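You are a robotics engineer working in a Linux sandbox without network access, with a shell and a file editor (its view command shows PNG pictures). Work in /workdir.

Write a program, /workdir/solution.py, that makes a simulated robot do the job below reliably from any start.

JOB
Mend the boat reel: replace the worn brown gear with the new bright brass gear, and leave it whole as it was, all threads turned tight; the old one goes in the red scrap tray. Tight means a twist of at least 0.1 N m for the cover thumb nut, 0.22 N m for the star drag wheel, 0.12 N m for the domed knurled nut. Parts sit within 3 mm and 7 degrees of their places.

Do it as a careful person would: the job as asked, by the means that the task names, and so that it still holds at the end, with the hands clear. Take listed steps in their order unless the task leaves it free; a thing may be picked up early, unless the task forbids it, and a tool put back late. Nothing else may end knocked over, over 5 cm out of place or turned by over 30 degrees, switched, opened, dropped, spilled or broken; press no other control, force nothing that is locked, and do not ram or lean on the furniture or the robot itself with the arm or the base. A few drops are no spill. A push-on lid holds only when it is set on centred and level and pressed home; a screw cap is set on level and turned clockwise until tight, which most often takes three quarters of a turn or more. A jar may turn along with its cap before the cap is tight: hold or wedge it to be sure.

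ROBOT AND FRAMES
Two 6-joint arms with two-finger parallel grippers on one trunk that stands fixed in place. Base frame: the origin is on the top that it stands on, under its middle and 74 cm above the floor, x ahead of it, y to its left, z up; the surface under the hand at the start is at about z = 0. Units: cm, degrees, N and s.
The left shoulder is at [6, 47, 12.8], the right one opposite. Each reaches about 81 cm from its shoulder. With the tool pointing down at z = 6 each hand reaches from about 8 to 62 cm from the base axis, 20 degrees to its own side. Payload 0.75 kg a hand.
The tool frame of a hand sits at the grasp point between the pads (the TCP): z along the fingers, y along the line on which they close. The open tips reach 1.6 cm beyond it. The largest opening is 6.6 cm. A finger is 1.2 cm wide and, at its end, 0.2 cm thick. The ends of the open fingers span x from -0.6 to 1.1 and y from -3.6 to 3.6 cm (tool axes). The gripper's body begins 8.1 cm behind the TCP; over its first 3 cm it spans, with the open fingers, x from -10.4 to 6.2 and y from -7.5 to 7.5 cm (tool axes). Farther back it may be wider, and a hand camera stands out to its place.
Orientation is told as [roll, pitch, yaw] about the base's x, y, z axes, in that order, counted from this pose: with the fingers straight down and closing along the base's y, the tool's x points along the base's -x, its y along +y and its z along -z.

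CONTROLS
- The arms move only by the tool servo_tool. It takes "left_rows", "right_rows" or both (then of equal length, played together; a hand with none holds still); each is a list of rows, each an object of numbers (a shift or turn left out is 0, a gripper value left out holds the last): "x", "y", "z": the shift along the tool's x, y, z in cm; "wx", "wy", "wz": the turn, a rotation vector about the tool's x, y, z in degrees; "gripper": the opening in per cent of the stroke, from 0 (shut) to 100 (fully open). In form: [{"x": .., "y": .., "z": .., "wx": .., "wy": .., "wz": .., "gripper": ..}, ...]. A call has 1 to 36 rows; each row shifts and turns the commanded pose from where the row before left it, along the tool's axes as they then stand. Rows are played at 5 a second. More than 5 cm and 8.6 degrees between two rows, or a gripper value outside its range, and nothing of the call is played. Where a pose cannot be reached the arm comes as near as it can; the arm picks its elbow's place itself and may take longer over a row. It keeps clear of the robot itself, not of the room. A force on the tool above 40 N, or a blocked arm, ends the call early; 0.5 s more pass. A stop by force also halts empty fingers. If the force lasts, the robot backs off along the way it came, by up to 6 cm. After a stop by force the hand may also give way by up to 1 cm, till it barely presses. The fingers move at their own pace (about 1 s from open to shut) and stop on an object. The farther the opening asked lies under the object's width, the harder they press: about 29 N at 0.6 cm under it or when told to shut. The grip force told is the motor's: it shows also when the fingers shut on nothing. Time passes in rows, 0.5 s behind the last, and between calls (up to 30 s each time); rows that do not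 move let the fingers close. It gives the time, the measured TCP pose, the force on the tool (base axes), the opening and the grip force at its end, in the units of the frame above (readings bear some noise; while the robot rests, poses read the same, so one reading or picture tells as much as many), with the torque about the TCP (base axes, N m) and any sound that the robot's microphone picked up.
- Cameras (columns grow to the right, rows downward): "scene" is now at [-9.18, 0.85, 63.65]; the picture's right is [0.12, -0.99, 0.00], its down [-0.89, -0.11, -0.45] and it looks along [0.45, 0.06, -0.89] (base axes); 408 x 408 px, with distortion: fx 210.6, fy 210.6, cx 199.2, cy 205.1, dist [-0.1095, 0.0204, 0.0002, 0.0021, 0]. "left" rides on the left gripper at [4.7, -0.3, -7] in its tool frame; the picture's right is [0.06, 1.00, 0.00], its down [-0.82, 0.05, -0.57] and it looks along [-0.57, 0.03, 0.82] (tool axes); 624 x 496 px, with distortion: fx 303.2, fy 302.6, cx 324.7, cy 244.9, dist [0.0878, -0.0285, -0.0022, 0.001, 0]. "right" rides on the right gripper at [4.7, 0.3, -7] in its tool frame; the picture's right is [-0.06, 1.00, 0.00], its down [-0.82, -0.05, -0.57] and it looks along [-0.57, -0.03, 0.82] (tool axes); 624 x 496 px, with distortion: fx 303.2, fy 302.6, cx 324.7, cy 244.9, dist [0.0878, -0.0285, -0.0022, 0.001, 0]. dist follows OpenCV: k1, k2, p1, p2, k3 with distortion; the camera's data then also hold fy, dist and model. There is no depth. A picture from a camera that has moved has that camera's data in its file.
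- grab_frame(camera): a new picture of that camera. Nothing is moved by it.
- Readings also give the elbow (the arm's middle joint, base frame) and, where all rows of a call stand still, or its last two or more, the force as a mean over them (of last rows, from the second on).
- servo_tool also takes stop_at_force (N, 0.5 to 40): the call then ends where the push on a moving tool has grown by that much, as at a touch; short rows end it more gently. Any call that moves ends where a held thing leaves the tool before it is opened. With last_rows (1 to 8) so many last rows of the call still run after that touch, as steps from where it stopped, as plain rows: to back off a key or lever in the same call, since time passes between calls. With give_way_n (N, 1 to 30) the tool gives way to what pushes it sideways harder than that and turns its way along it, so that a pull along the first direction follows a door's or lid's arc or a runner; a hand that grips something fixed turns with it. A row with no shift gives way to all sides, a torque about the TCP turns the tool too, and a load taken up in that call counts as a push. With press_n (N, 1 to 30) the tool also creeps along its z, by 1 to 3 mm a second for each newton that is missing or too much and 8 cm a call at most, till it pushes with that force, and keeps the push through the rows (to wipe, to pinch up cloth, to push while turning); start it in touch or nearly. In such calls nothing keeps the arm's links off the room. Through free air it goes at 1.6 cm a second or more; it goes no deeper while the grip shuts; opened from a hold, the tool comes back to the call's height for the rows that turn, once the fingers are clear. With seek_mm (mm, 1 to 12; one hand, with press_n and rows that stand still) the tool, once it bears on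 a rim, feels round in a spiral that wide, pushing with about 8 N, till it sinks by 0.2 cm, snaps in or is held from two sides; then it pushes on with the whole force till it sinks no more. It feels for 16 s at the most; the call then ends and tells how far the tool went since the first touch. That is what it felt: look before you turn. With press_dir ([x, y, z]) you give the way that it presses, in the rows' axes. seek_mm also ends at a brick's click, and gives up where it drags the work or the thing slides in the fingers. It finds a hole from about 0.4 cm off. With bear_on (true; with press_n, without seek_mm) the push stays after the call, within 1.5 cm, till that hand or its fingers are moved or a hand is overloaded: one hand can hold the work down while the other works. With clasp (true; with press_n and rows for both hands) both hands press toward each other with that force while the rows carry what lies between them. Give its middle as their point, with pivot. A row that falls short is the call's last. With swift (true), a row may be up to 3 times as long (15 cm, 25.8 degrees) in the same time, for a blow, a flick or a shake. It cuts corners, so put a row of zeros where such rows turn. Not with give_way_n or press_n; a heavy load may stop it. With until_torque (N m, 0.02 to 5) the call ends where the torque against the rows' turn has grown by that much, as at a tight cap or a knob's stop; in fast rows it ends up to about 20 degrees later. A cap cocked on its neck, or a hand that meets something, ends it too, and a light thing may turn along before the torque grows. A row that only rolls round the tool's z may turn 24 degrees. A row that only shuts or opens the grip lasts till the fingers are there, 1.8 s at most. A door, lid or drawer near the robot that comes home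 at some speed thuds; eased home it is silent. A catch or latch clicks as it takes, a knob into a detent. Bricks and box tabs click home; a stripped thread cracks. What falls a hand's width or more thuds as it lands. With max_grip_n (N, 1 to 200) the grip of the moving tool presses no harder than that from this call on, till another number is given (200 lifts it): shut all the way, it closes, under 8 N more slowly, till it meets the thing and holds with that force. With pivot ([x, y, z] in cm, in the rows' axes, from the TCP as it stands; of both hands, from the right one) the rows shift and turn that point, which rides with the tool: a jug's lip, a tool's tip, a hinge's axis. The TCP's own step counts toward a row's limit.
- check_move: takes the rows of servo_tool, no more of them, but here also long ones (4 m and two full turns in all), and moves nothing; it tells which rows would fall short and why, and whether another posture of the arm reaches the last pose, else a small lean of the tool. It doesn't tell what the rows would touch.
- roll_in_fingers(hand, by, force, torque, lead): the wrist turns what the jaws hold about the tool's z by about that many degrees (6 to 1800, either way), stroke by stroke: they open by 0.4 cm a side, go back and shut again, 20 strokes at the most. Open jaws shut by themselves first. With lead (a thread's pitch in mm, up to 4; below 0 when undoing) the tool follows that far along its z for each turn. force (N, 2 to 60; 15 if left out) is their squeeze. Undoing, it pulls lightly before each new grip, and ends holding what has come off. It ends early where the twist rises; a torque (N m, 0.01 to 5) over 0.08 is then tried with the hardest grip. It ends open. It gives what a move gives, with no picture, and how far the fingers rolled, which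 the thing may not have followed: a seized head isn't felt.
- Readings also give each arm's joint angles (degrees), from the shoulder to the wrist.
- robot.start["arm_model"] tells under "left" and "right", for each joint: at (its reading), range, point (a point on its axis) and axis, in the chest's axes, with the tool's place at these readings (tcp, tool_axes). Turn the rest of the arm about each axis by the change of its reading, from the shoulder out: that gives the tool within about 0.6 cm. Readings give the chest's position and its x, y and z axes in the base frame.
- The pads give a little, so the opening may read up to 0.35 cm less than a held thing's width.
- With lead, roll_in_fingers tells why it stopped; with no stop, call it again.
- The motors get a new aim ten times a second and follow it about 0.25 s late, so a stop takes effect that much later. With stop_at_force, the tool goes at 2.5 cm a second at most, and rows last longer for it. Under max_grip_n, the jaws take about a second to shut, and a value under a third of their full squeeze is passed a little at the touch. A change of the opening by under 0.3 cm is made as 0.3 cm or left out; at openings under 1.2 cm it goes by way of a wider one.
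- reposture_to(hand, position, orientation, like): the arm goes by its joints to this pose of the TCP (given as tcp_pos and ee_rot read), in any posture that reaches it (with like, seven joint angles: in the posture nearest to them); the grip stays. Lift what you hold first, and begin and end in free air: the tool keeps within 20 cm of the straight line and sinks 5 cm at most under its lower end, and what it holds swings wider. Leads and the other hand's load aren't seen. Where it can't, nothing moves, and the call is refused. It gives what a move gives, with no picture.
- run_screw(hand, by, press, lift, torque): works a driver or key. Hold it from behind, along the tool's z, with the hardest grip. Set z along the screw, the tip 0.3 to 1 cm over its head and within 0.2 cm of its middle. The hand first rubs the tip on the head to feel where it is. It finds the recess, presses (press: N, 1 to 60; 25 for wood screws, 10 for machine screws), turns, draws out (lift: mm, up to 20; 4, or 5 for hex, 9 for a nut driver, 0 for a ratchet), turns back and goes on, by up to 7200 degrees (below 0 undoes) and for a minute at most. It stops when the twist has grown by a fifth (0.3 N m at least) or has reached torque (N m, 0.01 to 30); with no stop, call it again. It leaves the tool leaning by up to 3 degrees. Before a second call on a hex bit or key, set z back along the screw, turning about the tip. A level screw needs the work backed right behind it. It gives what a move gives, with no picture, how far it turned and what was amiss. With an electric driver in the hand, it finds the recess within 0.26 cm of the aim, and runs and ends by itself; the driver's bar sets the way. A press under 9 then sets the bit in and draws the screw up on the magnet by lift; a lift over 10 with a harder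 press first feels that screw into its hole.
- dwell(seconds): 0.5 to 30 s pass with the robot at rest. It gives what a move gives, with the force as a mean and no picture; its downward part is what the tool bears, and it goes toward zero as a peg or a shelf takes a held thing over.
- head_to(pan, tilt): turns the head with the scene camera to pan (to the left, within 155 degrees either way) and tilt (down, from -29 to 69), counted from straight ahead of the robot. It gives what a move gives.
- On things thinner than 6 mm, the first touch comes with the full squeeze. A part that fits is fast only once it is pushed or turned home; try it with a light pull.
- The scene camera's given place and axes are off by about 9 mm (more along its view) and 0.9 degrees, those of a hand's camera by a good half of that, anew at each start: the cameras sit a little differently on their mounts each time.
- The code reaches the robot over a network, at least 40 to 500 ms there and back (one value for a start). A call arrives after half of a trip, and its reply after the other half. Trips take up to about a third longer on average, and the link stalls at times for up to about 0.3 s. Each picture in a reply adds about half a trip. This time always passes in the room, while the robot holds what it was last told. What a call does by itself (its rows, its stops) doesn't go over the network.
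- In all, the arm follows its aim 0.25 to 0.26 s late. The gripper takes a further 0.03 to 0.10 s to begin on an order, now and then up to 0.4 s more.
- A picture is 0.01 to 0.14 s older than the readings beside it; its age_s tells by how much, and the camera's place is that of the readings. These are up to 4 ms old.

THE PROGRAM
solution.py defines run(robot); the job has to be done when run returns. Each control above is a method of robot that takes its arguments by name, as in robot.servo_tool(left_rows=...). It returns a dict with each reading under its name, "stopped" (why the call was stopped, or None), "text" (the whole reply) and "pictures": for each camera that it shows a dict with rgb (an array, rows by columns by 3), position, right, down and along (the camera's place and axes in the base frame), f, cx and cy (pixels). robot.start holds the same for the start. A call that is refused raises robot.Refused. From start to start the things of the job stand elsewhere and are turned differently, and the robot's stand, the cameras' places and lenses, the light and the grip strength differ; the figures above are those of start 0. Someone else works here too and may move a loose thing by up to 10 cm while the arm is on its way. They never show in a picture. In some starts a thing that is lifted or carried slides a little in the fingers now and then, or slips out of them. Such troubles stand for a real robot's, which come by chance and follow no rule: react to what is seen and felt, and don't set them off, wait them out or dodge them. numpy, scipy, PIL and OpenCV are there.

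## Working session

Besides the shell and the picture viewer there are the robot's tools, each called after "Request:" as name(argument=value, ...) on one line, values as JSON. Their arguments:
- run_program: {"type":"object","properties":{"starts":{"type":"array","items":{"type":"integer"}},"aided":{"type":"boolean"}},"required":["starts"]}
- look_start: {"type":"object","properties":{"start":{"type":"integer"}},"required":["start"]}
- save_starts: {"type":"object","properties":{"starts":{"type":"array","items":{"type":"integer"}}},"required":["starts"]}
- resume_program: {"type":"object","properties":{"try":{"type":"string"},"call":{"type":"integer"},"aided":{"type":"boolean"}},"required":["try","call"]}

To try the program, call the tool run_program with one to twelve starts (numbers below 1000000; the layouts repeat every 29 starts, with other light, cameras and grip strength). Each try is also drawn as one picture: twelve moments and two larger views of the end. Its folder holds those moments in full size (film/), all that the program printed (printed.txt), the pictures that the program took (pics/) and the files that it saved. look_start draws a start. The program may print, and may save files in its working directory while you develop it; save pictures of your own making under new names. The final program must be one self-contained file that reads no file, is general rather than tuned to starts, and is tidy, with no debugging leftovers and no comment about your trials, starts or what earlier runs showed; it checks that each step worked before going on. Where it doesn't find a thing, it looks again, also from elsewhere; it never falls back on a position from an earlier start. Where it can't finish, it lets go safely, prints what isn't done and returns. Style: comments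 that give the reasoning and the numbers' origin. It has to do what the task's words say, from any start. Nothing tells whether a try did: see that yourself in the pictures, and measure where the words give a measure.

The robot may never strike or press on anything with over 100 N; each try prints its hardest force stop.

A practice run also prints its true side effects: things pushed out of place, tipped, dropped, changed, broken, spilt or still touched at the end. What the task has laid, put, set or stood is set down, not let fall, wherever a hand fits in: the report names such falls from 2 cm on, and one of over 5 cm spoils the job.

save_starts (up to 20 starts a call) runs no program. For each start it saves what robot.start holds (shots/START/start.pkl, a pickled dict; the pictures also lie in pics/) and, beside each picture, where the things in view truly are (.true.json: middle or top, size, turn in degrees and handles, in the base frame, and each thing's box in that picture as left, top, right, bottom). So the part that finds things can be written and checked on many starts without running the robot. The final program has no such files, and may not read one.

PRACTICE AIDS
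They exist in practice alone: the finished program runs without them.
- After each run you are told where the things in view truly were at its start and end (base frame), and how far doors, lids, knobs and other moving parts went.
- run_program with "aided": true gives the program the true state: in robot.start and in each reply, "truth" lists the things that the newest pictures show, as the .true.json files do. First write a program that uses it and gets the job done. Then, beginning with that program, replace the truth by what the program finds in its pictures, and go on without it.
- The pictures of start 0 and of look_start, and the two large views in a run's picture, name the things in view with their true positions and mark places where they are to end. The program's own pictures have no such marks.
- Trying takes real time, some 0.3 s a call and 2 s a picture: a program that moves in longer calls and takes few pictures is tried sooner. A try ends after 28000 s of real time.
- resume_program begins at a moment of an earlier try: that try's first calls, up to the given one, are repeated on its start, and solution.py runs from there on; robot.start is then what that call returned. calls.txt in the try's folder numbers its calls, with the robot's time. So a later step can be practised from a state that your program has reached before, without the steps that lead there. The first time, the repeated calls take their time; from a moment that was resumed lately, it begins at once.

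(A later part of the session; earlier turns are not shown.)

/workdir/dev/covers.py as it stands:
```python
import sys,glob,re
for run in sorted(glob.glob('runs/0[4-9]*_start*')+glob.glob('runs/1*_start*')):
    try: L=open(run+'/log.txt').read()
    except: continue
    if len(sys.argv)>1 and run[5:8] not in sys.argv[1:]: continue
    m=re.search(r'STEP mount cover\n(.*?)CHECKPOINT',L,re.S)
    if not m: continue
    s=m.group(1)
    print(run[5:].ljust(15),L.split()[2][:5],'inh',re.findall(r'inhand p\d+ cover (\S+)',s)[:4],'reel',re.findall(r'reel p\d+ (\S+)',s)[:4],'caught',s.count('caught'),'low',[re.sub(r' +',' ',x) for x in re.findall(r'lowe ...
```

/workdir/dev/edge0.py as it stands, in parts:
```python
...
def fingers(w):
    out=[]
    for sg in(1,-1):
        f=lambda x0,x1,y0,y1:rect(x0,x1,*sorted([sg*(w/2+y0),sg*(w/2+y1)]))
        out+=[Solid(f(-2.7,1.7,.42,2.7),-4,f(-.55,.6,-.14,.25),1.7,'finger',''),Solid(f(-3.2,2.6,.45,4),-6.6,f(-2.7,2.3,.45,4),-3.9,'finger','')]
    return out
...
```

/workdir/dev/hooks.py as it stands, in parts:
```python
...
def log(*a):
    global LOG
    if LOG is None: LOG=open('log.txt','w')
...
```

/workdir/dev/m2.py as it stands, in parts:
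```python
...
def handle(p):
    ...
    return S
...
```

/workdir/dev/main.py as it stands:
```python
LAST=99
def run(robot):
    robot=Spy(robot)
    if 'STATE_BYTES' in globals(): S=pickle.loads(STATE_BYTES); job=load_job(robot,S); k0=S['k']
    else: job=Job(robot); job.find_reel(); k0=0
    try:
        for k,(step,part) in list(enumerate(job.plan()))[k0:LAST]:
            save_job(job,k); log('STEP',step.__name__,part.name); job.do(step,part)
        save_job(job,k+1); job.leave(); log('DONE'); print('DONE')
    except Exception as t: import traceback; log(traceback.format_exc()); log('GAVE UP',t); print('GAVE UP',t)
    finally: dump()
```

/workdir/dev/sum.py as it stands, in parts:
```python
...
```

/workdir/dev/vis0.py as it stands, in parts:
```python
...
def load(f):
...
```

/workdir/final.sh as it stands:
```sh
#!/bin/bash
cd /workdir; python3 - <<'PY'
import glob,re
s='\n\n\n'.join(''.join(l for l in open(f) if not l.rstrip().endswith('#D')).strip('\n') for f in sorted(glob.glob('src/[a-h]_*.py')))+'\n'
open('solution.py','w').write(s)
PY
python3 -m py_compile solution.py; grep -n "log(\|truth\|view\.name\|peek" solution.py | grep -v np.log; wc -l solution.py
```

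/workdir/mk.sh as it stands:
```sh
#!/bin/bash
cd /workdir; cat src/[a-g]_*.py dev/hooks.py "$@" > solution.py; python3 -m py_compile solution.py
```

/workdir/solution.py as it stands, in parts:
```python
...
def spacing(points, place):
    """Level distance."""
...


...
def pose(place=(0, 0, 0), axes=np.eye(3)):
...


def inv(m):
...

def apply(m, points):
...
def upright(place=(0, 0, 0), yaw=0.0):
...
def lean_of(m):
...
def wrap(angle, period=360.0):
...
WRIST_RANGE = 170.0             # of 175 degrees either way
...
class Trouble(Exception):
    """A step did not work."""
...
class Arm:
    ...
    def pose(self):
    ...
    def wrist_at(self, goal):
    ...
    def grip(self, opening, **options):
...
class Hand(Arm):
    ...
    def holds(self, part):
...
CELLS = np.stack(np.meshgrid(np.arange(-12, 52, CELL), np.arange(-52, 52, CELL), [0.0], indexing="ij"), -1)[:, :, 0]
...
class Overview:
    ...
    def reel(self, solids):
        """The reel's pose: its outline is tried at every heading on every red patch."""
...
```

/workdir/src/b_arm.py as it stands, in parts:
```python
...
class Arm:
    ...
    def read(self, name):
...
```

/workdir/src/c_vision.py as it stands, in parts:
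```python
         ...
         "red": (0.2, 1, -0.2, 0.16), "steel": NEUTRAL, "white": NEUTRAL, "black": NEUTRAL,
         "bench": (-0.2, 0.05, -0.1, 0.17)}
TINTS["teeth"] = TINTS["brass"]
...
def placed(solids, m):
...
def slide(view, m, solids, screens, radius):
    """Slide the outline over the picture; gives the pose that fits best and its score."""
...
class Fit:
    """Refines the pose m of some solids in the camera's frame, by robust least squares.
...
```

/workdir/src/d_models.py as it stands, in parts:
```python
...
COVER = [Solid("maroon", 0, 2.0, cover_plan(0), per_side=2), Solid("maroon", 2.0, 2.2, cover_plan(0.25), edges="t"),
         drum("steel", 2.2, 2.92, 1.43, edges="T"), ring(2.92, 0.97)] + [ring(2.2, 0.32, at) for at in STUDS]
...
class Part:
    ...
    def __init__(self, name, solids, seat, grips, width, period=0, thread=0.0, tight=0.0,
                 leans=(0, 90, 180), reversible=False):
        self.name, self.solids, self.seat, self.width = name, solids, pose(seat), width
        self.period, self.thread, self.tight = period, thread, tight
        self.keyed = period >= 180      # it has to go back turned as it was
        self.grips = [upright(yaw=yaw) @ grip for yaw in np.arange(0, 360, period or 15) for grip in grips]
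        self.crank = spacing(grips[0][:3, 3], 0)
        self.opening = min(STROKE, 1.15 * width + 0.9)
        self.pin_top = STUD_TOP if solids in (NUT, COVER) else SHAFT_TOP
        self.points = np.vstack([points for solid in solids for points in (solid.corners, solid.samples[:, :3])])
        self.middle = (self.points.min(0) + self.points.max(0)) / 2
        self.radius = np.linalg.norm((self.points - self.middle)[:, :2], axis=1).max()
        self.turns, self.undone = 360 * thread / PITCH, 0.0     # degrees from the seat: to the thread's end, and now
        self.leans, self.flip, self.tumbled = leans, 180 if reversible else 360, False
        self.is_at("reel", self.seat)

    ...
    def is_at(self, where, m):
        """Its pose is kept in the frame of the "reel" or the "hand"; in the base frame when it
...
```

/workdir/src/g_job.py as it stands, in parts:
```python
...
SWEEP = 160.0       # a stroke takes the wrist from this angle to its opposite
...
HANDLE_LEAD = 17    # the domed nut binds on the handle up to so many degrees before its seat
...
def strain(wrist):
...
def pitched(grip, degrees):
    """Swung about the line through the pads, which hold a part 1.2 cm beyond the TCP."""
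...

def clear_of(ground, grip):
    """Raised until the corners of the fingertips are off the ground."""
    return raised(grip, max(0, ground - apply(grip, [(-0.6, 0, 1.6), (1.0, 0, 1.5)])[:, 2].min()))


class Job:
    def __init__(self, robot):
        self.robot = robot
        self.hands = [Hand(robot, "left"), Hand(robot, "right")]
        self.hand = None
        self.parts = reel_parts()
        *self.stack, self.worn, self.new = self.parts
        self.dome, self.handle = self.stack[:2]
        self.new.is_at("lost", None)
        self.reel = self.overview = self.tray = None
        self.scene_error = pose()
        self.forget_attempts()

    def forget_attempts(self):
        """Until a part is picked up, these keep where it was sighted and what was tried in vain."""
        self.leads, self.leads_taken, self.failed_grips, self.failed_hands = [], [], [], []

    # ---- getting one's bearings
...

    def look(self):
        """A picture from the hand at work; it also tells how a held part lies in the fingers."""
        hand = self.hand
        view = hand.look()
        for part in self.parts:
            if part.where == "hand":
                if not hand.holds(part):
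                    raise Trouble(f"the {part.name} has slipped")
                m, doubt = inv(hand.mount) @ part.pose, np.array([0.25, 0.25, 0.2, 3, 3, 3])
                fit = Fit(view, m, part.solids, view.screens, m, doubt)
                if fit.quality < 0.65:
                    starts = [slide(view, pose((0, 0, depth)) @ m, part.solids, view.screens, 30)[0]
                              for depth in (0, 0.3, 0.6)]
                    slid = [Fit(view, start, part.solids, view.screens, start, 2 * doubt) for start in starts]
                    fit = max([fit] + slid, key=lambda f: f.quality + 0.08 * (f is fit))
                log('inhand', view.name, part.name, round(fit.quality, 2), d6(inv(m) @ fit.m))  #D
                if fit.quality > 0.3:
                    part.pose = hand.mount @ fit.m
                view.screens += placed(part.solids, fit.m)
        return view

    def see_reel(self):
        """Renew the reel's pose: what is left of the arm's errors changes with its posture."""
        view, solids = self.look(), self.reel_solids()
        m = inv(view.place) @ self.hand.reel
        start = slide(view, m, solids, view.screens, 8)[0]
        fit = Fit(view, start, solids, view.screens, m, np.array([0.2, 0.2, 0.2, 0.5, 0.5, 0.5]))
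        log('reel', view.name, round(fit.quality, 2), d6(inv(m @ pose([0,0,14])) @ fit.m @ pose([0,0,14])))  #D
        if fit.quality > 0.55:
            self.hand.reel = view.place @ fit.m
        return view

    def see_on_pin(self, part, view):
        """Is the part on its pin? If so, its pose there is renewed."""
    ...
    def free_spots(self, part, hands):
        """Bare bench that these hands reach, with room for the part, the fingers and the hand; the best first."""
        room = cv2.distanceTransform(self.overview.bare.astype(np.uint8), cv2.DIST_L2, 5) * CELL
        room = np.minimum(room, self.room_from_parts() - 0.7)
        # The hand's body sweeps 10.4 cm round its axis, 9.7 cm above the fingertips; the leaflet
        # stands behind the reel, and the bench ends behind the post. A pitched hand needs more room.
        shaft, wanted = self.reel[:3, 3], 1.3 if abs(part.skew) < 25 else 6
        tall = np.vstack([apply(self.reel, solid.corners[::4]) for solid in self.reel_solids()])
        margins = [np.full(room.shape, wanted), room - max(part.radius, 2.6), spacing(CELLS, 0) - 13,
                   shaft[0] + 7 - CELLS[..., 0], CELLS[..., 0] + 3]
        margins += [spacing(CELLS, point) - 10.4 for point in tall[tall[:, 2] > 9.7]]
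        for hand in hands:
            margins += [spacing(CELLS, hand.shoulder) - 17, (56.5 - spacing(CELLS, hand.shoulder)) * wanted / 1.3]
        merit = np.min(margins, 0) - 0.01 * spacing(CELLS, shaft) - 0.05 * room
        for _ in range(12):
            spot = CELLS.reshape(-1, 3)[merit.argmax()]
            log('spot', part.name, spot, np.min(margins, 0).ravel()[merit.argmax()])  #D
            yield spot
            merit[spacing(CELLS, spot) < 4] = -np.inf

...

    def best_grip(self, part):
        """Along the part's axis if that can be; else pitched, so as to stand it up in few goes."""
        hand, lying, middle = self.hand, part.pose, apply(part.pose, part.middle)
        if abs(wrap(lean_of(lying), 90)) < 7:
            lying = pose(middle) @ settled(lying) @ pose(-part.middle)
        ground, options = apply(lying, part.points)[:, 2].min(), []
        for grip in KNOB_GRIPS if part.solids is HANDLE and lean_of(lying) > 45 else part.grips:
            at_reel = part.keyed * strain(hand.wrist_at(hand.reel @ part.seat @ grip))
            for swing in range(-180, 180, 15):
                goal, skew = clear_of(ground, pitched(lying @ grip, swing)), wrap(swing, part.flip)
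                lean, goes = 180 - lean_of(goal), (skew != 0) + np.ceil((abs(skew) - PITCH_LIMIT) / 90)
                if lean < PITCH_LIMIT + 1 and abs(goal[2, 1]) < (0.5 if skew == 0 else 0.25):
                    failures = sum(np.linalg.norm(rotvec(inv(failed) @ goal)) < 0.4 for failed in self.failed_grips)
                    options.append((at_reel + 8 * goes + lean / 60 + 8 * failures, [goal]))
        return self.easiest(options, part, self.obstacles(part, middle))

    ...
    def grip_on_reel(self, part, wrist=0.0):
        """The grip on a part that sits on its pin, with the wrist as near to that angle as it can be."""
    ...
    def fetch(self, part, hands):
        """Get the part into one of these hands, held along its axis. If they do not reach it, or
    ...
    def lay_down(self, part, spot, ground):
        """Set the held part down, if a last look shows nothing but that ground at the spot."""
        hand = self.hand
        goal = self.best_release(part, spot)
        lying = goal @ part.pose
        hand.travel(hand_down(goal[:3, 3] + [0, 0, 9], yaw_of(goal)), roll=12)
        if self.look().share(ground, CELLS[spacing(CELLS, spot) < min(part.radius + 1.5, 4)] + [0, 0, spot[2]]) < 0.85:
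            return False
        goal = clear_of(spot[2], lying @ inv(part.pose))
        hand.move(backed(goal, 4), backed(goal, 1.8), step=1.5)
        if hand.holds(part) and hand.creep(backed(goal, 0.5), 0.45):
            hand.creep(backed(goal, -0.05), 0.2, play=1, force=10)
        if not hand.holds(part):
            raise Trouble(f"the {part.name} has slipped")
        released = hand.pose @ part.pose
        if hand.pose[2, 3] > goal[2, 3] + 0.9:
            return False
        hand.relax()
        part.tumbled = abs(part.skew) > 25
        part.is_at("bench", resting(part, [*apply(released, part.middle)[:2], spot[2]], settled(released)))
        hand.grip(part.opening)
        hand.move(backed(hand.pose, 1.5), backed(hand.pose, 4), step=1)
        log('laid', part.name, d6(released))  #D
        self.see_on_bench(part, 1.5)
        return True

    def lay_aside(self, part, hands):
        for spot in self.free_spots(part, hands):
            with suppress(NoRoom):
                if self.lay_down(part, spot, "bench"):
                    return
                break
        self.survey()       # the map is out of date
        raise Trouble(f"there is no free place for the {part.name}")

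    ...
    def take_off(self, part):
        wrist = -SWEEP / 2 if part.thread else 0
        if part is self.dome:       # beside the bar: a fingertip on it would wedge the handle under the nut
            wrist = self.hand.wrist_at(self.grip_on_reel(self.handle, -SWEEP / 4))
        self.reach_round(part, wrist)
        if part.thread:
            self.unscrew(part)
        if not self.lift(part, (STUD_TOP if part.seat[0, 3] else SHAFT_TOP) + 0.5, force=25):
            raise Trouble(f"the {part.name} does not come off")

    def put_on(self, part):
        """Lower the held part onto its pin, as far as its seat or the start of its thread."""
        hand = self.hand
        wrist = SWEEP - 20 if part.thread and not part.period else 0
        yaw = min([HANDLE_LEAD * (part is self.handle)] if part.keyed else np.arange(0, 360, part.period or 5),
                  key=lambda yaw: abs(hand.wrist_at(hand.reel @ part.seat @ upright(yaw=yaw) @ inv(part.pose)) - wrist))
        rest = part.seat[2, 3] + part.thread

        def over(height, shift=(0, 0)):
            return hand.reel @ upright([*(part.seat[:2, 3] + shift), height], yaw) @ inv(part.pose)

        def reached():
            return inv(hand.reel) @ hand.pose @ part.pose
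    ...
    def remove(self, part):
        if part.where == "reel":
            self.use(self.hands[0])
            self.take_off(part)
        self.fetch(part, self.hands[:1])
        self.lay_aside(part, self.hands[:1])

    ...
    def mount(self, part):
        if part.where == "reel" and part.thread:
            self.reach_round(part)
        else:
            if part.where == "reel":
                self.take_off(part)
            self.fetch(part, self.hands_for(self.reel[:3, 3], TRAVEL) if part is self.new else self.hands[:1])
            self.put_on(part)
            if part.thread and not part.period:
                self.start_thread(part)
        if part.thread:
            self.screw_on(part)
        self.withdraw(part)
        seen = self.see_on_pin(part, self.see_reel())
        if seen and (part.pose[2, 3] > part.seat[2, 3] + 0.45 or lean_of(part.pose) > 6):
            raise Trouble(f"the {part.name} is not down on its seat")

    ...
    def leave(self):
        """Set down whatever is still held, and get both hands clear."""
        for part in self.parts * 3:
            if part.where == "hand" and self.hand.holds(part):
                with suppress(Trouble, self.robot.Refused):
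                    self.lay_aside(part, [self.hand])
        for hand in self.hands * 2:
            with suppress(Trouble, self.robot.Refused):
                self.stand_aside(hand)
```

View /workdir/m.png

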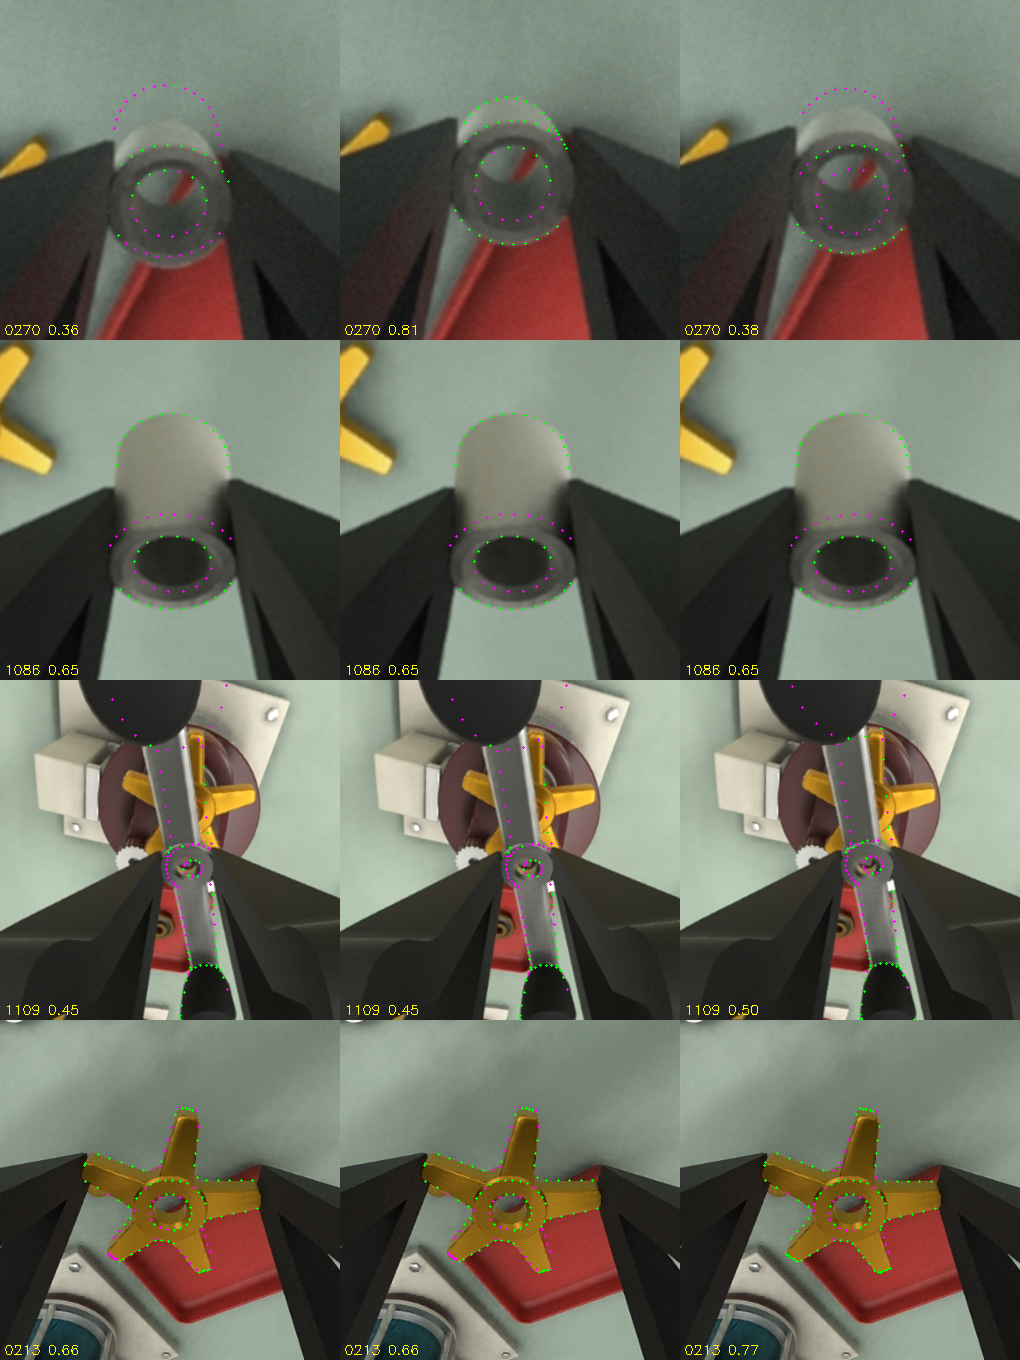

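```bash
cd /workdir && python3 - <<'PY'
import glob,re,collections,numpy as np
Q=collections.defaultdict(list)
for run in sorted(sum((glob.glob(f'runs/{r}_start*') for r in '031 032 042 045 049 069 079 081'.split()),[])):
    try: L=open(run+'/log.txt').read()
    except: continue
    for m in re.finditer(r'STEP (?:mount|fasten) (.*?)\n(.*?)CHECKPOINT',L,re.S):
        b=re.findall(rf'onpin (p\d+) {m[1]} (\S+)',m[2])
        if b: Q[m[1]].append((float(b[-1][1]),run[5:]))
        if 'dome' in m[1]:
            for p,q in re.findall(r'onpin (p\d+) handle (\S+)',m[2]): Q['handle at end'].append((float(q),run[5:]))
for k,v in Q.items(): print(k,len(v),np.median([q for q,_ in v]),sorted(v)[:4])
PY
```

```text
new gear 55 0.78 [(0.68, '032_start2'), (0.7, '069_start2003'), (0.7, '079_start2102'), (0.72, '042_start15')]
cover 55 0.79 [(0.66, '045_start315'), (0.66, '079_start2106'), (0.67, '069_start2002'), (0.67, '079_start2102')]
near thumb nut 54 0.88 [(0.62, '045_start294'), (0.75, '042_start18'), (0.75, '049_start302'), (0.76, '049_start317')]
far thumb nut 53 0.78 [(0.61, '032_start17'), (0.61, '042_start8'), (0.62, '049_start297'), (0.64, '042_start15')]
spacer sleeve 53 0.71 [(0.45, '042_start18'), (0.5, '069_start2003'), (0.54, '032_start12'), (0.54, '042_start21')]
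star drag wheel 52 0.87 [(0.79, '049_start299'), (0.8, '042_start15'), (0.81, '042_start22'), (0.82, '049_start317')]
handle 52 0.84 [(0.79, '042_start2'), (0.79, '045_start318'), (0.8, '079_start2103'), (0.81, '032_start9')]
domed nut 50 0.95 [(0.65, '049_start302'), (0.68, '079_start2107'), (0.73, '042_start21'), (0.74, '031_start1')]
handle at end 18 0.95 [(0.88, '079_start2106'), (0.89, '079_start2105'), (0.89, '079_start2108'), (0.89, '081_start3004')]
```

```bash
cd /workdir && cat dev/ed.py && python3 - <<'PY'
import re
def sub(p,old,new):
    s=open(p).read(); assert s.count(old)==1,(s.count(old),old); open(p,'w').write(s.replace(old,new))
G='src/g_job.py'
s=open(G).read()
a=s.index('    def look(self):'); b=s.index('    def see_reel(self):')
s=s[:a]+'''    def look(self):
        """A picture from the hand at work; it also tells how a held part lies in the fingers."""
        view = self.hand.look()
        for part in self.parts:
            if part.where == "hand":
                if not self.hand.holds(part):
                    raise Trouble(f"the {part.name} has slipped")
                self.see_in_hand(part, view)
        return view

    def see_in_hand(self, part, view):
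        """Renew a held part's pose. It is taken to have slid, or else turned, only if that fits clearly better."""
        mount = self.hand.mount

        def fit(m, doubt=2):
            return Fit(view, m, part.solids, view.screens, m, doubt * np.array([0.25, 0.25, 0.2, 3, 3, 3]))

        def sought(m):
            return fit(slide(view, m, part.solids, view.screens, 30)[0])

        best = fit(inv(mount) @ part.pose, 1)
        if best.quality < 0.65:
            slid = [sought(pose((0, 0, depth)) @ inv(mount) @ part.pose) for depth in (0, 0.3, 0.6)]
            best = max([best] + slid, key=lambda f: f.quality + 0.08 * (f is best))
        if best.quality < 0.62:
            turned = [fit(sought(inv(mount) @ turn @ part.pose).m) for turn in turns_in_fingers()]
            best = max([best] + turned, key=lambda f: f.quality + 0.17 * (f is best))
        log('inhand', view.name, part.name, round(best.quality, 2), d6(inv(part.pose) @ mount @ best.m))  #D
        if best.quality > 0.3:
            part.pose = mount @ best.m
        view.screens += placed(part.solids, best.m)

'''+s[b:]
open(G,'w').write(s)
sub(G,'''def clear_of(ground, grip):''','''def turns_in_fingers():
    """A knock swings a part about the line through the pads, or twists it a little between them."""
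    return [pitched(pose(), swing) for swing in range(-30, 31, 10)] + [upright(yaw=7), upright(yaw=-7)]


def clear_of(ground, grip):''')
sub(G,'''        self.leads, self.leads_taken, self.failed_grips, self.failed_hands = [], [], [], []
''','''        self.leads, self.leads_taken, self.failed_grips, self.failed_hands, self.failed_spots = [], [], [], [], []
''')
sub(G,'''        merit = np.min(margins, 0) - 0.01 * spacing(CELLS, shaft) - 0.05 * room
''','''        merit = np.min(margins, 0) - 0.01 * spacing(CELLS, shaft) - 0.05 * room
        merit -= sum(spacing(CELLS, spot) < 4 for spot in self.failed_spots)
''')
sub(G,'''    def best_grip(self, part):''','''    def drawback(self, part, grip):
        """What speaks against this grip at the reel. If the part keeps its heading, the wrist has to
        get there; and with its wide end toward the camera, the cover hides the reel."""
        wrist = abs(self.hand.wrist_at(self.hand.reel @ part.seat @ upright(yaw=part.lead) @ grip))
        hides = part.solids is COVER and grip[1, 0] > 0
        return part.keyed * ((wrist / SWEEP) ** 2 + 15 * (wrist > WRIST_RANGE - 4)) + 4 * hides

    def best_grip(self, part):''')
sub(G,'''            at_reel = part.keyed * strain(hand.wrist_at(hand.reel @ part.seat @ grip))
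''','''            at_reel = self.drawback(part, grip)
''')
sub(G,'''        hand, lying, middle = self.hand, part.pose, apply(part.pose, part.middle)
        if abs(wrap(lean_of(lying), 90)) < 7:''','''        lying, middle = part.pose, apply(part.pose, part.middle)
        if abs(wrap(lean_of(lying), 90)) < 7:''')
sub(G,'''        if hand.pose[2, 3] > goal[2, 3] + 0.9:
            return False''','''        if hand.pose[2, 3] > goal[2, 3] + 0.9 and ground != "anything":
            return False''')
sub(G,'''    def lay_aside(self, part, hands):
        for spot in self.free_spots(part, hands):
            with suppress(NoRoom):
                if self.lay_down(part, spot, "bench"):
                    return
                break''','''    def lay_aside(self, part, hands, ground="bench"):
        for spot in self.free_spots(part, hands):
            with suppress(NoRoom):
                if self.lay_down(part, spot, ground):
                    return
                self.failed_spots.append(spot)
                break''')
sub(G,'''        wrist = -SWEEP / 2 if part.thread else 0
        if part is self.dome:       # beside the bar: a fingertip on it would wedge the handle under the nut
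            wrist = self.hand.wrist_at(self.grip_on_reel(self.handle, -SWEEP / 4))
''','''        hand, wrist = self.hand, -SWEEP / 2 if part.thread else 0
        if part is self.dome:       # beside the bar: a fingertip on it would wedge the handle under the nut
            wrist = hand.wrist_at(self.grip_on_reel(self.handle, -SWEEP / 4))
        if part.keyed:
            wrist = hand.wrist_at(hand.reel @ part.seat @ min(part.grips, key=lambda grip: self.drawback(part, grip)))
''')
sub(G,'''[HANDLE_LEAD * (part is self.handle)] if part.keyed''','''[part.lead] if part.keyed''')
sub(G,'''        self.new.is_at("lost", None)
''','''        self.handle.lead = HANDLE_LEAD
        self.new.is_at("lost", None)
''')
sub(G,'''            if part.where == "reel":
                self.take_off(part)
            self.fetch(part, self.hands_for''','''            if part.where == "reel":
                self.take_off(part)
            elif part.where == "hand":      # after a failed try it is set down, for a fresh grip
                self.lay_aside(part, [self.hand])
            self.fetch(part, self.hands_for''')
sub(G,'''        if seen and (part.pose[2, 3] > part.seat[2, 3] + 0.45 or lean_of(part.pose) > 6):
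''','''        proud = part.pose[2, 3] > part.seat[2, 3] + 0.45 or lean_of(part.pose) > 6
        if seen and proud or part.keyed and not seen:       # glare may hide a small part, but not cover or handle
''')
sub(G,'''        for part in self.parts * 3:
            if part.where == "hand" and self.hand.holds(part):
                with suppress(Trouble, self.robot.Refused):
                    self.lay_aside(part, [self.hand])
''','''        for part in self.parts:
            for ground in ("bench", "bench", "anything", "anything"):
                if part.where == "hand" and self.hand.holds(part):
                    with suppress(Trouble, self.robot.Refused):
                        self.lay_aside(part, [self.hand], ground)
''')
sub('src/c_vision.py','''"bench": (-0.2, 0.05, -0.1, 0.17)}''','''"bench": (-0.2, 0.05, -0.1, 0.17), "anything": (-1, 1, -1, 1)}''')
sub('src/d_models.py','''        self.keyed = period >= 180      # it has to go back turned as it was
''','''        self.keyed = period >= 180      # it has to end up turned as it was
        self.lead = 0                   # but is put on so many degrees short of that
''')
PY
./final.sh; awk 'length>120' solution.py; cp backup/final_080.py solution.py; cat dev/embed.py; cat dev/t_drop.py | head -40
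```

```text
def sub(f,a,b,n=1):
    f=f if '/' in f else '/workdir/src/'+f
    s=open(f).read(); assert s.count(a)>=1,(f,a); assert n==0 or s.count(a)==1,('many',f,a); open(f,'w').write(s.replace(a,b))
def between(f,a,b,new):
    f=f if '/' in f else '/workdir/src/'+f
    s=open(f).read(); i=s.index(a); j=s.index(b,i+1) if b else len(s); open(f,'w').write(s[:i]+new+s[j:])
1909 solution.py
import sys,base64,zlib,pickle
b=open(sys.argv[1],'rb').read()
open('/workdir/solution.py','a').write(f"\nSTATE_BYTES=zlib.decompress(base64.b64decode({base64.b64encode(zlib.compress(b))!r}))\n")
def true_of(job,part,near):
    c=[t for t in job.robot.truth or [] if 'centre' in t and KEYS[part.name] in t['name']]
    return min(c,key=lambda t:spacing(np.array(t['centre']),near)) if c else None
def run(robot):
    robot=Spy(robot); S=pickle.loads(STATE_BYTES); job=load_job(robot,S); hand=job.hand
    for h in (5,10,17):
      for part in job.stack+[job.worn]:
        if part.where!='bench': continue
        try:
            job.pick_up(part); p=hand.pose[:3,3].copy()
            hand.move(raised(hand.pose,h-1.5)); hand.grip(hand.width+0.4); hand.grip(STROKE); part.is_at('bench',raised(hand.pose@part.pose,-h))
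            hand.look(); t=true_of(job,part,p)
            log('DROP',part.name,h,None if t is None else (np.array(t['centre'])-p*[1,1,0],t['tilt']))
            if t is None or t['tilt']>20: part.is_at('lost',part.pose)
            else: job.see_on_bench(part,5)
        except Trouble as e:
            log('DROP trouble',part.name,e); job.recover(part); part.is_at('lost',part.pose)
    save_job(job,'end')
```

```bash
cd /workdir && python3 - <<'PY'
import glob,json,numpy as np
seen={}
for f in sorted(glob.glob('shots/*/**/*scene*.true.json',recursive=True)):
    n=int(f.split('/')[1].replace('start','')); T=json.load(open(f)); T=T if isinstance(T,list) else T.get('things',T)
    for t in T:
        if 'domed' in t.get('name','') and 'centre' in t: seen.setdefault(tuple(t['centre'][:2]),set()).add(n%29)
for k,v in seen.items(): print(k,sorted(v),'left wrist %.0f'%(90-np.degrees(np.arctan2(k[1]-47,k[0]-6))))
print([(n,n%29) for n in range(3001,3011)])
PY
./mk.sh dev/main.py
```

```text
(22.0, -0.3) [0, 3, 6, 7, 8, 10, 13, 15, 19, 23, 28] left wrist 161
(27.0, -5.3) [1, 2, 4, 12, 18, 21, 24, 27] left wrist 158
(27.0, -15.3) [11] left wrist 161
(27.0, -10.3) [14] left wrist 160
(27.0, 4.7) [9, 16, 26] left wrist 154
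(27.0, -0.3) [5, 17, 22] left wrist 156
(22.0, -5.3) [20] left wrist 163
(22.0, -10.3) [25] left wrist 164
[(3001, 14), (3002, 15), (3003, 16), (3004, 17), (3005, 18), (3006, 19), (3007, 20), (3008, 21), (3009, 22), (3010, 23)]
```

Request:
run_program(starts=[2117,2120,2122,2126], aided=true)

```text
start 2117: the program ran to its end; ended at 1632 s after 1178 calls; force stops 0; side effects: none; picture: runs/082_start2117/film.png
truly, at the start (base frame, cm): bright brass gear middle [15.8, -12.1, 1.6], turned -44.0 degrees; gear case cover middle [22.0, 1.0, 9.9], turned -90.0 degrees; twin knob handle middle [22.0, -0.3, 15.6], turned -90.0 degrees; cover thumb nut middle [24.1, 3.8, 11.3], turned -90.0 degrees; cover thumb nut middle [19.9, 3.8, 11.3], turned -90.0 degrees; star drag wheel middle [22.0, -0.5, 13.2], turned -90.0 degrees; domed knurled nut middle [22.0, -0.3, 15.3], turned -90.0 degrees; red scrap tray top [21.3, 18.0, 0.4], turned -90.0 degrees; leaflet middle [46.6, 9.9, 13.3], turned -79.0 degrees; red scrap tray middle [21.3, 18.0, 1.1], turned -90.0 degrees; yellow parts board middle [12.9, -20.7, 0.9], turned -94.0 degrees; surf reel spool middle [30.8, 38.8, 3.0], turned -90.0 degrees; clutch hood middle [20.3, 38.5, 1.7], turned -90.0 degrees; white parts board middle [27.2, 45.0, 0.8], turned -90.0 degrees
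truly, at the end (base frame, cm): gear case cover middle [22.0, 1.0, 9.9], turned -91.0 degrees; twin knob handle middle [22.0, -0.3, 15.6], turned -90.0 degrees; cover thumb nut middle [24.1, 3.8, 11.3], turned 26.0 degrees; cover thumb nut middle [19.9, 3.8, 11.3], turned 104.0 degrees; star drag wheel middle [22.1, -0.1, 13.2], turned 61.0 degrees; domed knurled nut middle [22.0, -0.3, 15.3], turned 47.0 degrees; worn brown gear middle [21.2, 18.0, 1.2], turned -110.0 degrees; red scrap tray top [21.3, 18.0, 0.4], turned -90.0 degrees; surf reel spool middle [30.8, 38.8, 3.0], turned -90.0 degrees; clutch hood middle [20.3, 38.5, 1.7], turned -90.0 degrees; surf reel rotor middle [30.6, 50.5, 3.7], turned -90.0 degrees; white parts board middle [27.2, 45.0, 0.8], turned -90.0 degrees; roller clutch middle [19.8, 46.2, 1.6], turned -90.0 degrees; pinion bearing middle [19.8, 52.8, 1.6], turned -90.0 degrees; red scrap tray middle [21.3, 18.0, 1.1], turned -90.0 degrees; yellow parts board middle [12.9, -20.7, 0.9], turned -94.0 degrees
DONE

start 2120: the program ran to its end; ended at 1868 s after 1246 calls; force stops 0; side effects: none; picture: runs/082_start2120/film.png
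truly, at the start (base frame, cm): bright brass gear middle [20.4, -16.9, 1.6], turned -31.0 degrees; gear case cover middle [22.0, 1.0, 9.9], turned -90.0 degrees; twin knob handle middle [22.0, -0.3, 15.6], turned -90.0 degrees; cover thumb nut middle [24.1, 3.8, 11.3], turned -90.0 degrees; cover thumb nut middle [19.9, 3.8, 11.3], turned -90.0 degrees; star drag wheel middle [22.0, -0.5, 13.2], turned -90.0 degrees; domed knurled nut middle [22.0, -0.3, 15.3], turned -90.0 degrees; red scrap tray top [21.3, 18.0, 0.4], turned -90.0 degrees; red scrap tray middle [21.3, 18.0, 1.1], turned -90.0 degrees; yellow parts board middle [22.9, -22.3, 0.9], turned -91.0 degrees; leaflet middle [53.4, 1.3, 13.3], turned -92.0 degrees; surf reel spool middle [30.8, 38.8, 3.0], turned -90.0 degrees; clutch hood middle [20.3, 38.5, 1.7], turned -90.0 degrees; white parts board middle [27.2, 45.0, 0.8], turned -90.0 degrees
truly, at the end (base frame, cm): gear case cover middle [22.0, 0.9, 9.9], turned -90.0 degrees; twin knob handle middle [22.0, -0.3, 15.6], turned -92.0 degrees; cover thumb nut middle [24.1, 3.8, 11.3], turned -42.0 degrees; cover thumb nut middle [19.9, 3.8, 11.3], turned 75.0 degrees; star drag wheel middle [21.9, -0.1, 13.2], turned 131.0 degrees; domed knurled nut middle [22.0, -0.3, 15.3], turned -60.0 degrees; worn brown gear middle [22.0, 18.9, 1.2], turned -93.0 degrees; red scrap tray top [21.3, 18.0, 0.4], turned -90.0 degrees; surf reel spool middle [30.8, 38.8, 3.0], turned -90.0 degrees; surf reel rotor middle [30.6, 50.5, 3.7], turned -90.0 degrees; clutch hood middle [20.3, 38.5, 1.7], turned -90.0 degrees; white parts board middle [27.2, 45.0, 0.8], turned -90.0 degrees; roller clutch middle [19.8, 46.2, 1.6], turned -90.0 degrees; pinion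 bearing middle [19.8, 52.8, 1.6], turned -90.0 degrees; yellow parts board middle [22.9, -22.3, 0.9], turned -91.0 degrees; red scrap tray middle [21.3, 18.0, 1.1], turned -90.0 degrees
DONE

start 2122: the program ran to its end; ended at 1765 s after 1143 calls; force stops 0; side effects: none; picture: runs/082_start2122/film.png
truly, at the start (base frame, cm): bright brass gear middle [16.5, 11.0, 0.8], turned 171.0 degrees; gear case cover middle [27.0, 1.0, 9.9], turned -90.0 degrees; white spacer sleeve middle [27.0, -0.3, 11.5], turned -90.0 degrees; twin knob handle middle [27.0, -0.3, 15.6], turned -90.0 degrees; cover thumb nut middle [29.1, 3.8, 11.3], turned -90.0 degrees; cover thumb nut middle [24.9, 3.8, 11.3], turned -90.0 degrees; star drag wheel middle [27.0, -0.5, 13.2], turned -90.0 degrees; domed knurled nut middle [27.0, -0.3, 15.3], turned -90.0 degrees; red scrap tray top [26.3, 18.0, 0.4], turned -90.0 degrees; red scrap tray middle [26.3, 18.0, 1.1], turned -90.0 degrees; surf reel spool middle [35.8, 38.8, 3.0], turned -90.0 degrees; clutch hood middle [25.3, 38.5, 1.7], turned -90.0 degrees; roller clutch middle [24.8, 46.2, 1.6], turned -90.0 degrees; white parts board middle [32.2, 45.0, 0.8], turned -90.0 degrees; yellow parts board middle [31.2, -21.0, 0.9], turned -90.0 degrees; surf reel rotor middle [35.6, 50.5, 3.7], turned -90.0 degrees
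truly, at the end (base frame, cm): gear case cover middle [27.0, 1.0, 9.9], turned -90.0 degrees; white spacer sleeve middle [27.0, -0.3, 11.5], turned -78.0 degrees; twin knob handle middle [27.0, -0.3, 15.6], turned -93.0 degrees; cover thumb nut middle [29.1, 3.8, 11.3], turned 54.0 degrees; cover thumb nut middle [24.9, 3.8, 11.3], turned -14.0 degrees; star drag wheel middle [27.1, -0.1, 13.2], turned 61.0 degrees; domed knurled nut middle [27.0, -0.3, 15.3], turned 61.0 degrees; worn brown gear middle [25.8, 17.5, 1.2], turned -34.0 degrees; red scrap tray top [26.3, 18.0, 0.4], turned -90.0 degrees; surf reel spool middle [35.8, 38.8, 3.0], turned -90.0 degrees; clutch hood middle [25.3, 38.5, 1.7], turned -90.0 degrees; roller clutch middle [24.8, 46.2, 1.6], turned -90.0 degrees; surf reel rotor middle [35.6, 50.5, 3.7], turned -90.0 degrees; white parts board middle [32.2, 45.0, 0.8], turned -90.0 degrees; pinion bearing middle [24.8, 52.8, 1.6], turned -90.0 degrees; yellow parts board middle [31.2, -21.0, 0.9], turned -90.0 degrees
DONE

start 2126: the program ran to its end; ended at 1637 s after 1160 calls; force stops 0; side effects: none; picture: runs/082_start2126/film.png
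truly, at the start (base frame, cm): bright brass gear middle [15.8, -15.5, 1.6], turned 122.0 degrees; gear case cover middle [27.0, 6.0, 9.9], turned -90.0 degrees; twin knob handle middle [27.0, 4.7, 15.6], turned -90.0 degrees; cover thumb nut middle [29.1, 8.8, 11.3], turned -90.0 degrees; cover thumb nut middle [24.9, 8.8, 11.3], turned -90.0 degrees; star drag wheel middle [27.0, 4.5, 13.2], turned -90.0 degrees; domed knurled nut middle [27.0, 4.7, 15.3], turned -90.0 degrees; red scrap tray top [26.3, 23.0, 0.4], turned -90.0 degrees; red scrap tray middle [26.3, 23.0, 1.1], turned -90.0 degrees; clutch hood middle [25.3, 43.5, 1.7], turned -90.0 degrees; surf reel spool middle [35.8, 43.8, 3.0], turned -90.0 degrees; yellow parts board middle [20.4, -20.1, 0.9], turned -64.0 degrees; roller clutch middle [24.8, 51.2, 1.6], turned -90.0 degrees; white parts board middle [32.2, 50.0, 0.8], turned -90.0 degrees
truly, at the end (base frame, cm): gear case cover middle [27.0, 5.9, 9.9], turned -90.0 degrees; twin knob handle middle [27.0, 4.7, 15.6], turned -91.0 degrees; cover thumb nut middle [29.1, 8.8, 11.3], turned 51.0 degrees; cover thumb nut middle [24.9, 8.8, 11.3], turned 56.0 degrees; star drag wheel middle [26.9, 4.9, 13.2], turned 132.0 degrees; domed knurled nut middle [27.0, 4.7, 15.3], turned 92.0 degrees; worn brown gear middle [25.9, 23.1, 1.2], turned -92.0 degrees; red scrap tray top [26.3, 23.0, 0.4], turned -90.0 degrees; surf reel spool middle [35.8, 43.8, 3.0], turned -90.0 degrees; clutch hood middle [25.3, 43.5, 1.7], turned -90.0 degrees; roller clutch middle [24.8, 51.2, 1.6], turned -90.0 degrees; white parts board middle [32.2, 50.0, 0.8], turned -90.0 degrees; surf reel rotor middle [35.6, 55.5, 3.7], turned -90.0 degrees; pinion bearing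 middle [24.8, 57.8, 1.6], turned -90.0 degrees; red scrap tray middle [26.3, 23.0, 1.1], turned -90.0 degrees; yellow parts board middle [20.4, -20.1, 0.9], turned -64.0 degrees
DONE
```

```bash
cd /workdir && cp backup/final_080.py solution.py; python3 dev/sum.py 082; python3 dev/covers.py 082; for d in runs/082_*; do echo $d; awk '/STEP (remove|mount) cover/,/CHECKPOINT/' $d/log.txt | cut -c1-150; done | head -70
```

```text
== 082_start2117 left [1178] DONE
   [479] stopped in row 1 (left hand): the held thing left the tool
   [479] TROUBLE the worn gear does not come off
== 082_start2120 left [1246] DONE
   [954] TROUBLE the star drag wheel is not where it was
== 082_start2122 left [1143] DONE
== 082_start2126 left [1160] DONE
082_start2117   left inh ['0.76', '0.73'] reel ['0.94', '0.89', '0.84'] caught 0 low ['-0.05 -0.07 0.14 -0.47 -0.17 -0.19']
082_start2120   left inh ['0.78', '0.83'] reel ['0.95', '0.99', '0.81'] caught 0 low ['-0.01 0.02 -0. -0.91 -0.33 0.02']
082_start2122   left inh ['0.72', '0.76'] reel ['0.99', '0.99', '0.85'] caught 0 low ['-0.02 -0.02 0.07 -0.52 -0.33 -0.07']
082_start2126   left inh ['0.82', '0.8'] reel ['0.94', '0.98', '0.84'] caught 0 low [' 0.02 0.09 -0.07 -0.72 -0.49 0.05']
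runs/082_start2117
[405] STEP remove cover
[408] reel p0408 0.92 [-0.06  0.02 -0.   -0.05  0.22 -0.07]
[408] onpin p0408 cover 0.85 [ 0.    0.    0.05  0.47  0.03 -0.06] TRUE [22.0, 1.0, 9.9] y-90 t0
[439] lift cover True 4.96 [-3.   7.2 -6.7]
[439] spot cover [-1.  27.5  0. ] 1.3
[440] easiest 0.8 2 90
[442] inhand p0442 cover 0.75 [ 0.05  0.02 -0.02  0.16 -0.18 -0.07]
[449] blocked 16 0.11 -0.12
[453] laid cover [  -2.22   27.69    0.1    -1.4    -1.14 -109.27]
[454] onbench p0454 cover 0.71 [-0.97 27.27  1.43] lean 1 TRUE [-1.3, 27.2, 1.5] y161 t0
[454] CHECKPOINT 7 t 669.1
[605] STEP mount cover
[608] easiest 4.1 0 0
[610] onbench p0610 cover 0.71 [-0.93 27.19  1.34] lean 1 TRUE [-1.3, 27.2, 1.5] y161 t0
[611] easiest 1.9 0 90
[613] onbench p0613 cover 0.73 [-0.92 27.26  1.38] lean 1 TRUE [-1.3, 27.2, 1.5] y161 t0
[614] easiest 1.3 0 91
[624] picked cover 5.04 [-0.01  0.04 -0.06 -0.26  0.13  0.08] skew 1
[627] inhand p0627 cover 0.76 [-0.01 -0.1   0.17 -0.27 -0.2  -0.3 ]
[627] reel p0627 0.94 [-0.01 -0.09 -0.01  0.2   0.28  0.16]
[638] inhand p0638 cover 0.73 [-0.02 -0.03  0.04  0.1   0.23  0.34]
[638] reel p0638 0.89 [ 0.01  0.02  0.01 -0.14  0.04 -0.1 ]
[641] over cover [0.02 0.05 3.36]
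[658] blocked 14 0.58 -0.18
[659] lowered cover [-0.05 -0.07  0.14 -0.47 -0.17 -0.19] [  4.5 -11.3   5.6] 
[663] reel p0663 0.84 [-0.01  0.02  0.   -0.04  0.02  0.07]
[663] onpin p0663 cover 0.82 [ 0.    0.    0.07  0.76 -0.1  -0.31] TRUE [22.0, 1.0, 9.9] y-90 t0
[663] CHECKPOINT 10 t 885.0
runs/082_start2120
[420] STEP remove cover
[423] reel p0423 0.91 [-0.06 -0.05 -0.04  0.11  0.15 -0.01]
[423] onpin p0423 cover 0.85 [ 0.   -0.    0.06  0.04 -0.09 -0.01] TRUE [22.0, 1.0, 9.9] y-90 t0
[457] lift cover True 4.97 [-2.3  8.6 -8.1]
[457] spot cover [ 0.  26.5  0. ] 1.3
[458] easiest 0.8 0 90
[460] inhand p0460 cover 0.76 [-0.03  0.1  -0.1   1.25  0.18 -0.21]
[470] blocked 12 0.17 -0.05
[474] laid cover [  -1.19   27.17    0.      0.1     0.05 -106.28]
[475] onbench p0475 cover 0.76 [ 0.08 26.75  1.31] lean 1 TRUE [0.2, 26.7, 1.5] y165 t0
[475] CHECKPOINT 7 t 742.0
[626] STEP mount cover
[629] easiest 4.1 0 0
[631] onbench p0631 cover 0.83 [ 0.09 26.7   1.31] lean 1 TRUE [0.2, 26.7, 1.5] y165 t0
[632] easiest 2.9 0 90
[634] onbench p0634 cover 0.76 [ 0.05 26.72  1.41] lean 1 TRUE [0.2, 26.7, 1.5] y165 t0
[635] easiest 2.2 0 90
[646] picked cover 5.0 [ 0.04 -0.03 -0.03 -0.67  0.15 -0.21] skew 1
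[649] inhand p0649 cover 0.78 [-0.02 -0.03  0.01  0.19  0.   -0.2 ]
[649] reel p0649 0.95 [ 0.01 -0.09 -0.09  0.12  0.07 -0.06]
[660] inhand p0660 cover 0.83 [-0.    0.05 -0.05  0.51 -0.02 -0.08]
[660] reel p0660 0.99 [-0.   -0.06  0.02  0.13  0.14 -0.04]
[662] over cover [0.03 0.01 3.47]
[676] lowered cover [-0.01  0.02 -0.   -0.91 -0.33  0.02] [ 2.2 -7.2 14.7] 
[680] reel p0680 0.81 [-0.01 -0.    0.01 -0.08 -0.02  0.11]
[680] onpin p0680 cover 0.8 [ 0.01  0.01  0.05  0.47 -0.02  0.04] TRUE [22.0, 0.9, 9.9] y-90 t0
[680] CHECKPOINT 10 t 976.5
runs/082_start2122
[395] STEP remove cover
[398] reel p0398 0.92 [-0.03 -0.06 -0.04  0.18  0.28  0.01]
[398] onpin p0398 cover 0.86 [ 0.    0.    0.02 -0.09  0.02 -0.18] TRUE [27.0, 1.0, 9.9] y-90 t0
[424] lift cover True 4.97 [-6.6 15.5 -7.8]
[424] spot cover [ 7. 23.  0.] 1.3
[425] easiest 0.8 0 60
[427] inhand p0427 cover 0.8 [-0.04  0.03 -0.04  0.75  0.1   0.22]
[437] blocked 11 0.2 -0.03
[441] laid cover [   5.83   23.63   -0.02   -0.19   -0.44 -117.74]
[442] onbench p0442 cover 0.76 [ 6.99 23.07  1.23] lean 1 TRUE [7.2, 22.9, 1.5] y152 t0
[442] CHECKPOINT 7 t 716.6
[556] STEP mount cover
```

```bash
cd /workdir && cp -r src backup/src_082 && cat > dev/t_miss.py <<'PY'
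BIAS=[None]; DONE=set(); ON=[pose()]
_see=Job.see_reel; _put=Job.put_on
def see(s):
    s.hand.reel=s.hand.reel@inv(ON[0]); ON[0]=pose(); v=_see(s)
    if BIAS[0] is not None: ON[0]=pose(BIAS[0]); s.hand.reel=s.hand.reel@ON[0]
    return v
def put(s,part):
    if part.name not in DONE: DONE.add(part.name); BIAS[0]=MISS; log('BIASED')
    try: return _put(s,part)
    finally: BIAS[0]=None; s.hand.reel=s.hand.reel@inv(ON[0]); ON[0]=pose()
Job.see_reel=see; Job.put_on=put
MISS=(0.1,0.5,0)
PY
./mk.sh dev/t_miss.py dev/main.py; python3 dev/embed.py runs/082_start2120/state_9.pkl; python3 -c "
import pickle;print(pickle.load(open('runs/082_start2120/state_9.pkl','rb'))['n'])"; grep -n "CHECKPOINT 9" runs/082_start2120/log.txt; grep -c . runs/082_start2120/calls.txt; awk '$2>905 && $2<925' runs/082_start2120/calls.txt
```

```text
626
158:[626] CHECKPOINT 9 t 909.9
1246
622 905.6 s servo_tool
623 906.5 s servo_tool
624 908.0 s servo_tool
625 909.9 s servo_tool
626 910.1 s grab_frame
627 915.3 s servo_tool
628 916.3 s servo_tool
629 916.5 s check_move
630 922.9 s servo_tool
631 923.0 s grab_frame
632 923.5 s check_move
```

Request:
resume_program(try="082_start2120", call=626, aided=true)

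```text
start 2120: the program ran to its end; ended at 2018 s after 585 calls; force stops 0; side effects: none; picture: runs/083_start2120/film.png
truly, at the start (base frame, cm): bright brass gear middle [20.4, -16.9, 1.6], turned -31.0 degrees; gear case cover middle [22.0, 1.0, 9.9], turned -90.0 degrees; twin knob handle middle [22.0, -0.3, 15.6], turned -90.0 degrees; cover thumb nut middle [24.1, 3.8, 11.3], turned -90.0 degrees; cover thumb nut middle [19.9, 3.8, 11.3], turned -90.0 degrees; star drag wheel middle [22.0, -0.5, 13.2], turned -90.0 degrees; domed knurled nut middle [22.0, -0.3, 15.3], turned -90.0 degrees; red scrap tray top [21.3, 18.0, 0.4], turned -90.0 degrees; red scrap tray middle [21.3, 18.0, 1.1], turned -90.0 degrees; yellow parts board middle [22.9, -22.3, 0.9], turned -91.0 degrees; leaflet middle [53.4, 1.3, 13.3], turned -92.0 degrees; surf reel spool middle [30.8, 38.8, 3.0], turned -90.0 degrees; clutch hood middle [20.3, 38.5, 1.7], turned -90.0 degrees; white parts board middle [27.2, 45.0, 0.8], turned -90.0 degrees
truly, at the end (base frame, cm): gear case cover middle [22.1, 0.9, 9.9], turned -90.0 degrees; white spacer sleeve middle [13.7, 27.0, 1.2], turned -85.0 degrees; twin knob handle middle [3.3, 15.7, 1.7], turned -110.0 degrees; cover thumb nut middle [19.9, 3.8, 11.3], turned 49.0 degrees; star drag wheel middle [11.8, 19.9, 0.5], turned 76.0 degrees; domed knurled nut middle [12.5, 13.8, 0.8], turned -63.0 degrees; worn brown gear middle [22.0, 18.9, 1.2], turned -93.0 degrees; red scrap tray top [21.3, 18.0, 0.4], turned -90.0 degrees; red scrap tray middle [21.3, 18.0, 1.1], turned -90.0 degrees; yellow parts board middle [22.9, -22.3, 0.9], turned -91.0 degrees; surf reel spool middle [30.8, 38.9, 3.0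], turned -90.0 degrees; white parts board middle [27.1, 45.1, 0.8], turned -90.0 degrees
GAVE UP the far thumb nut is not where it was
```

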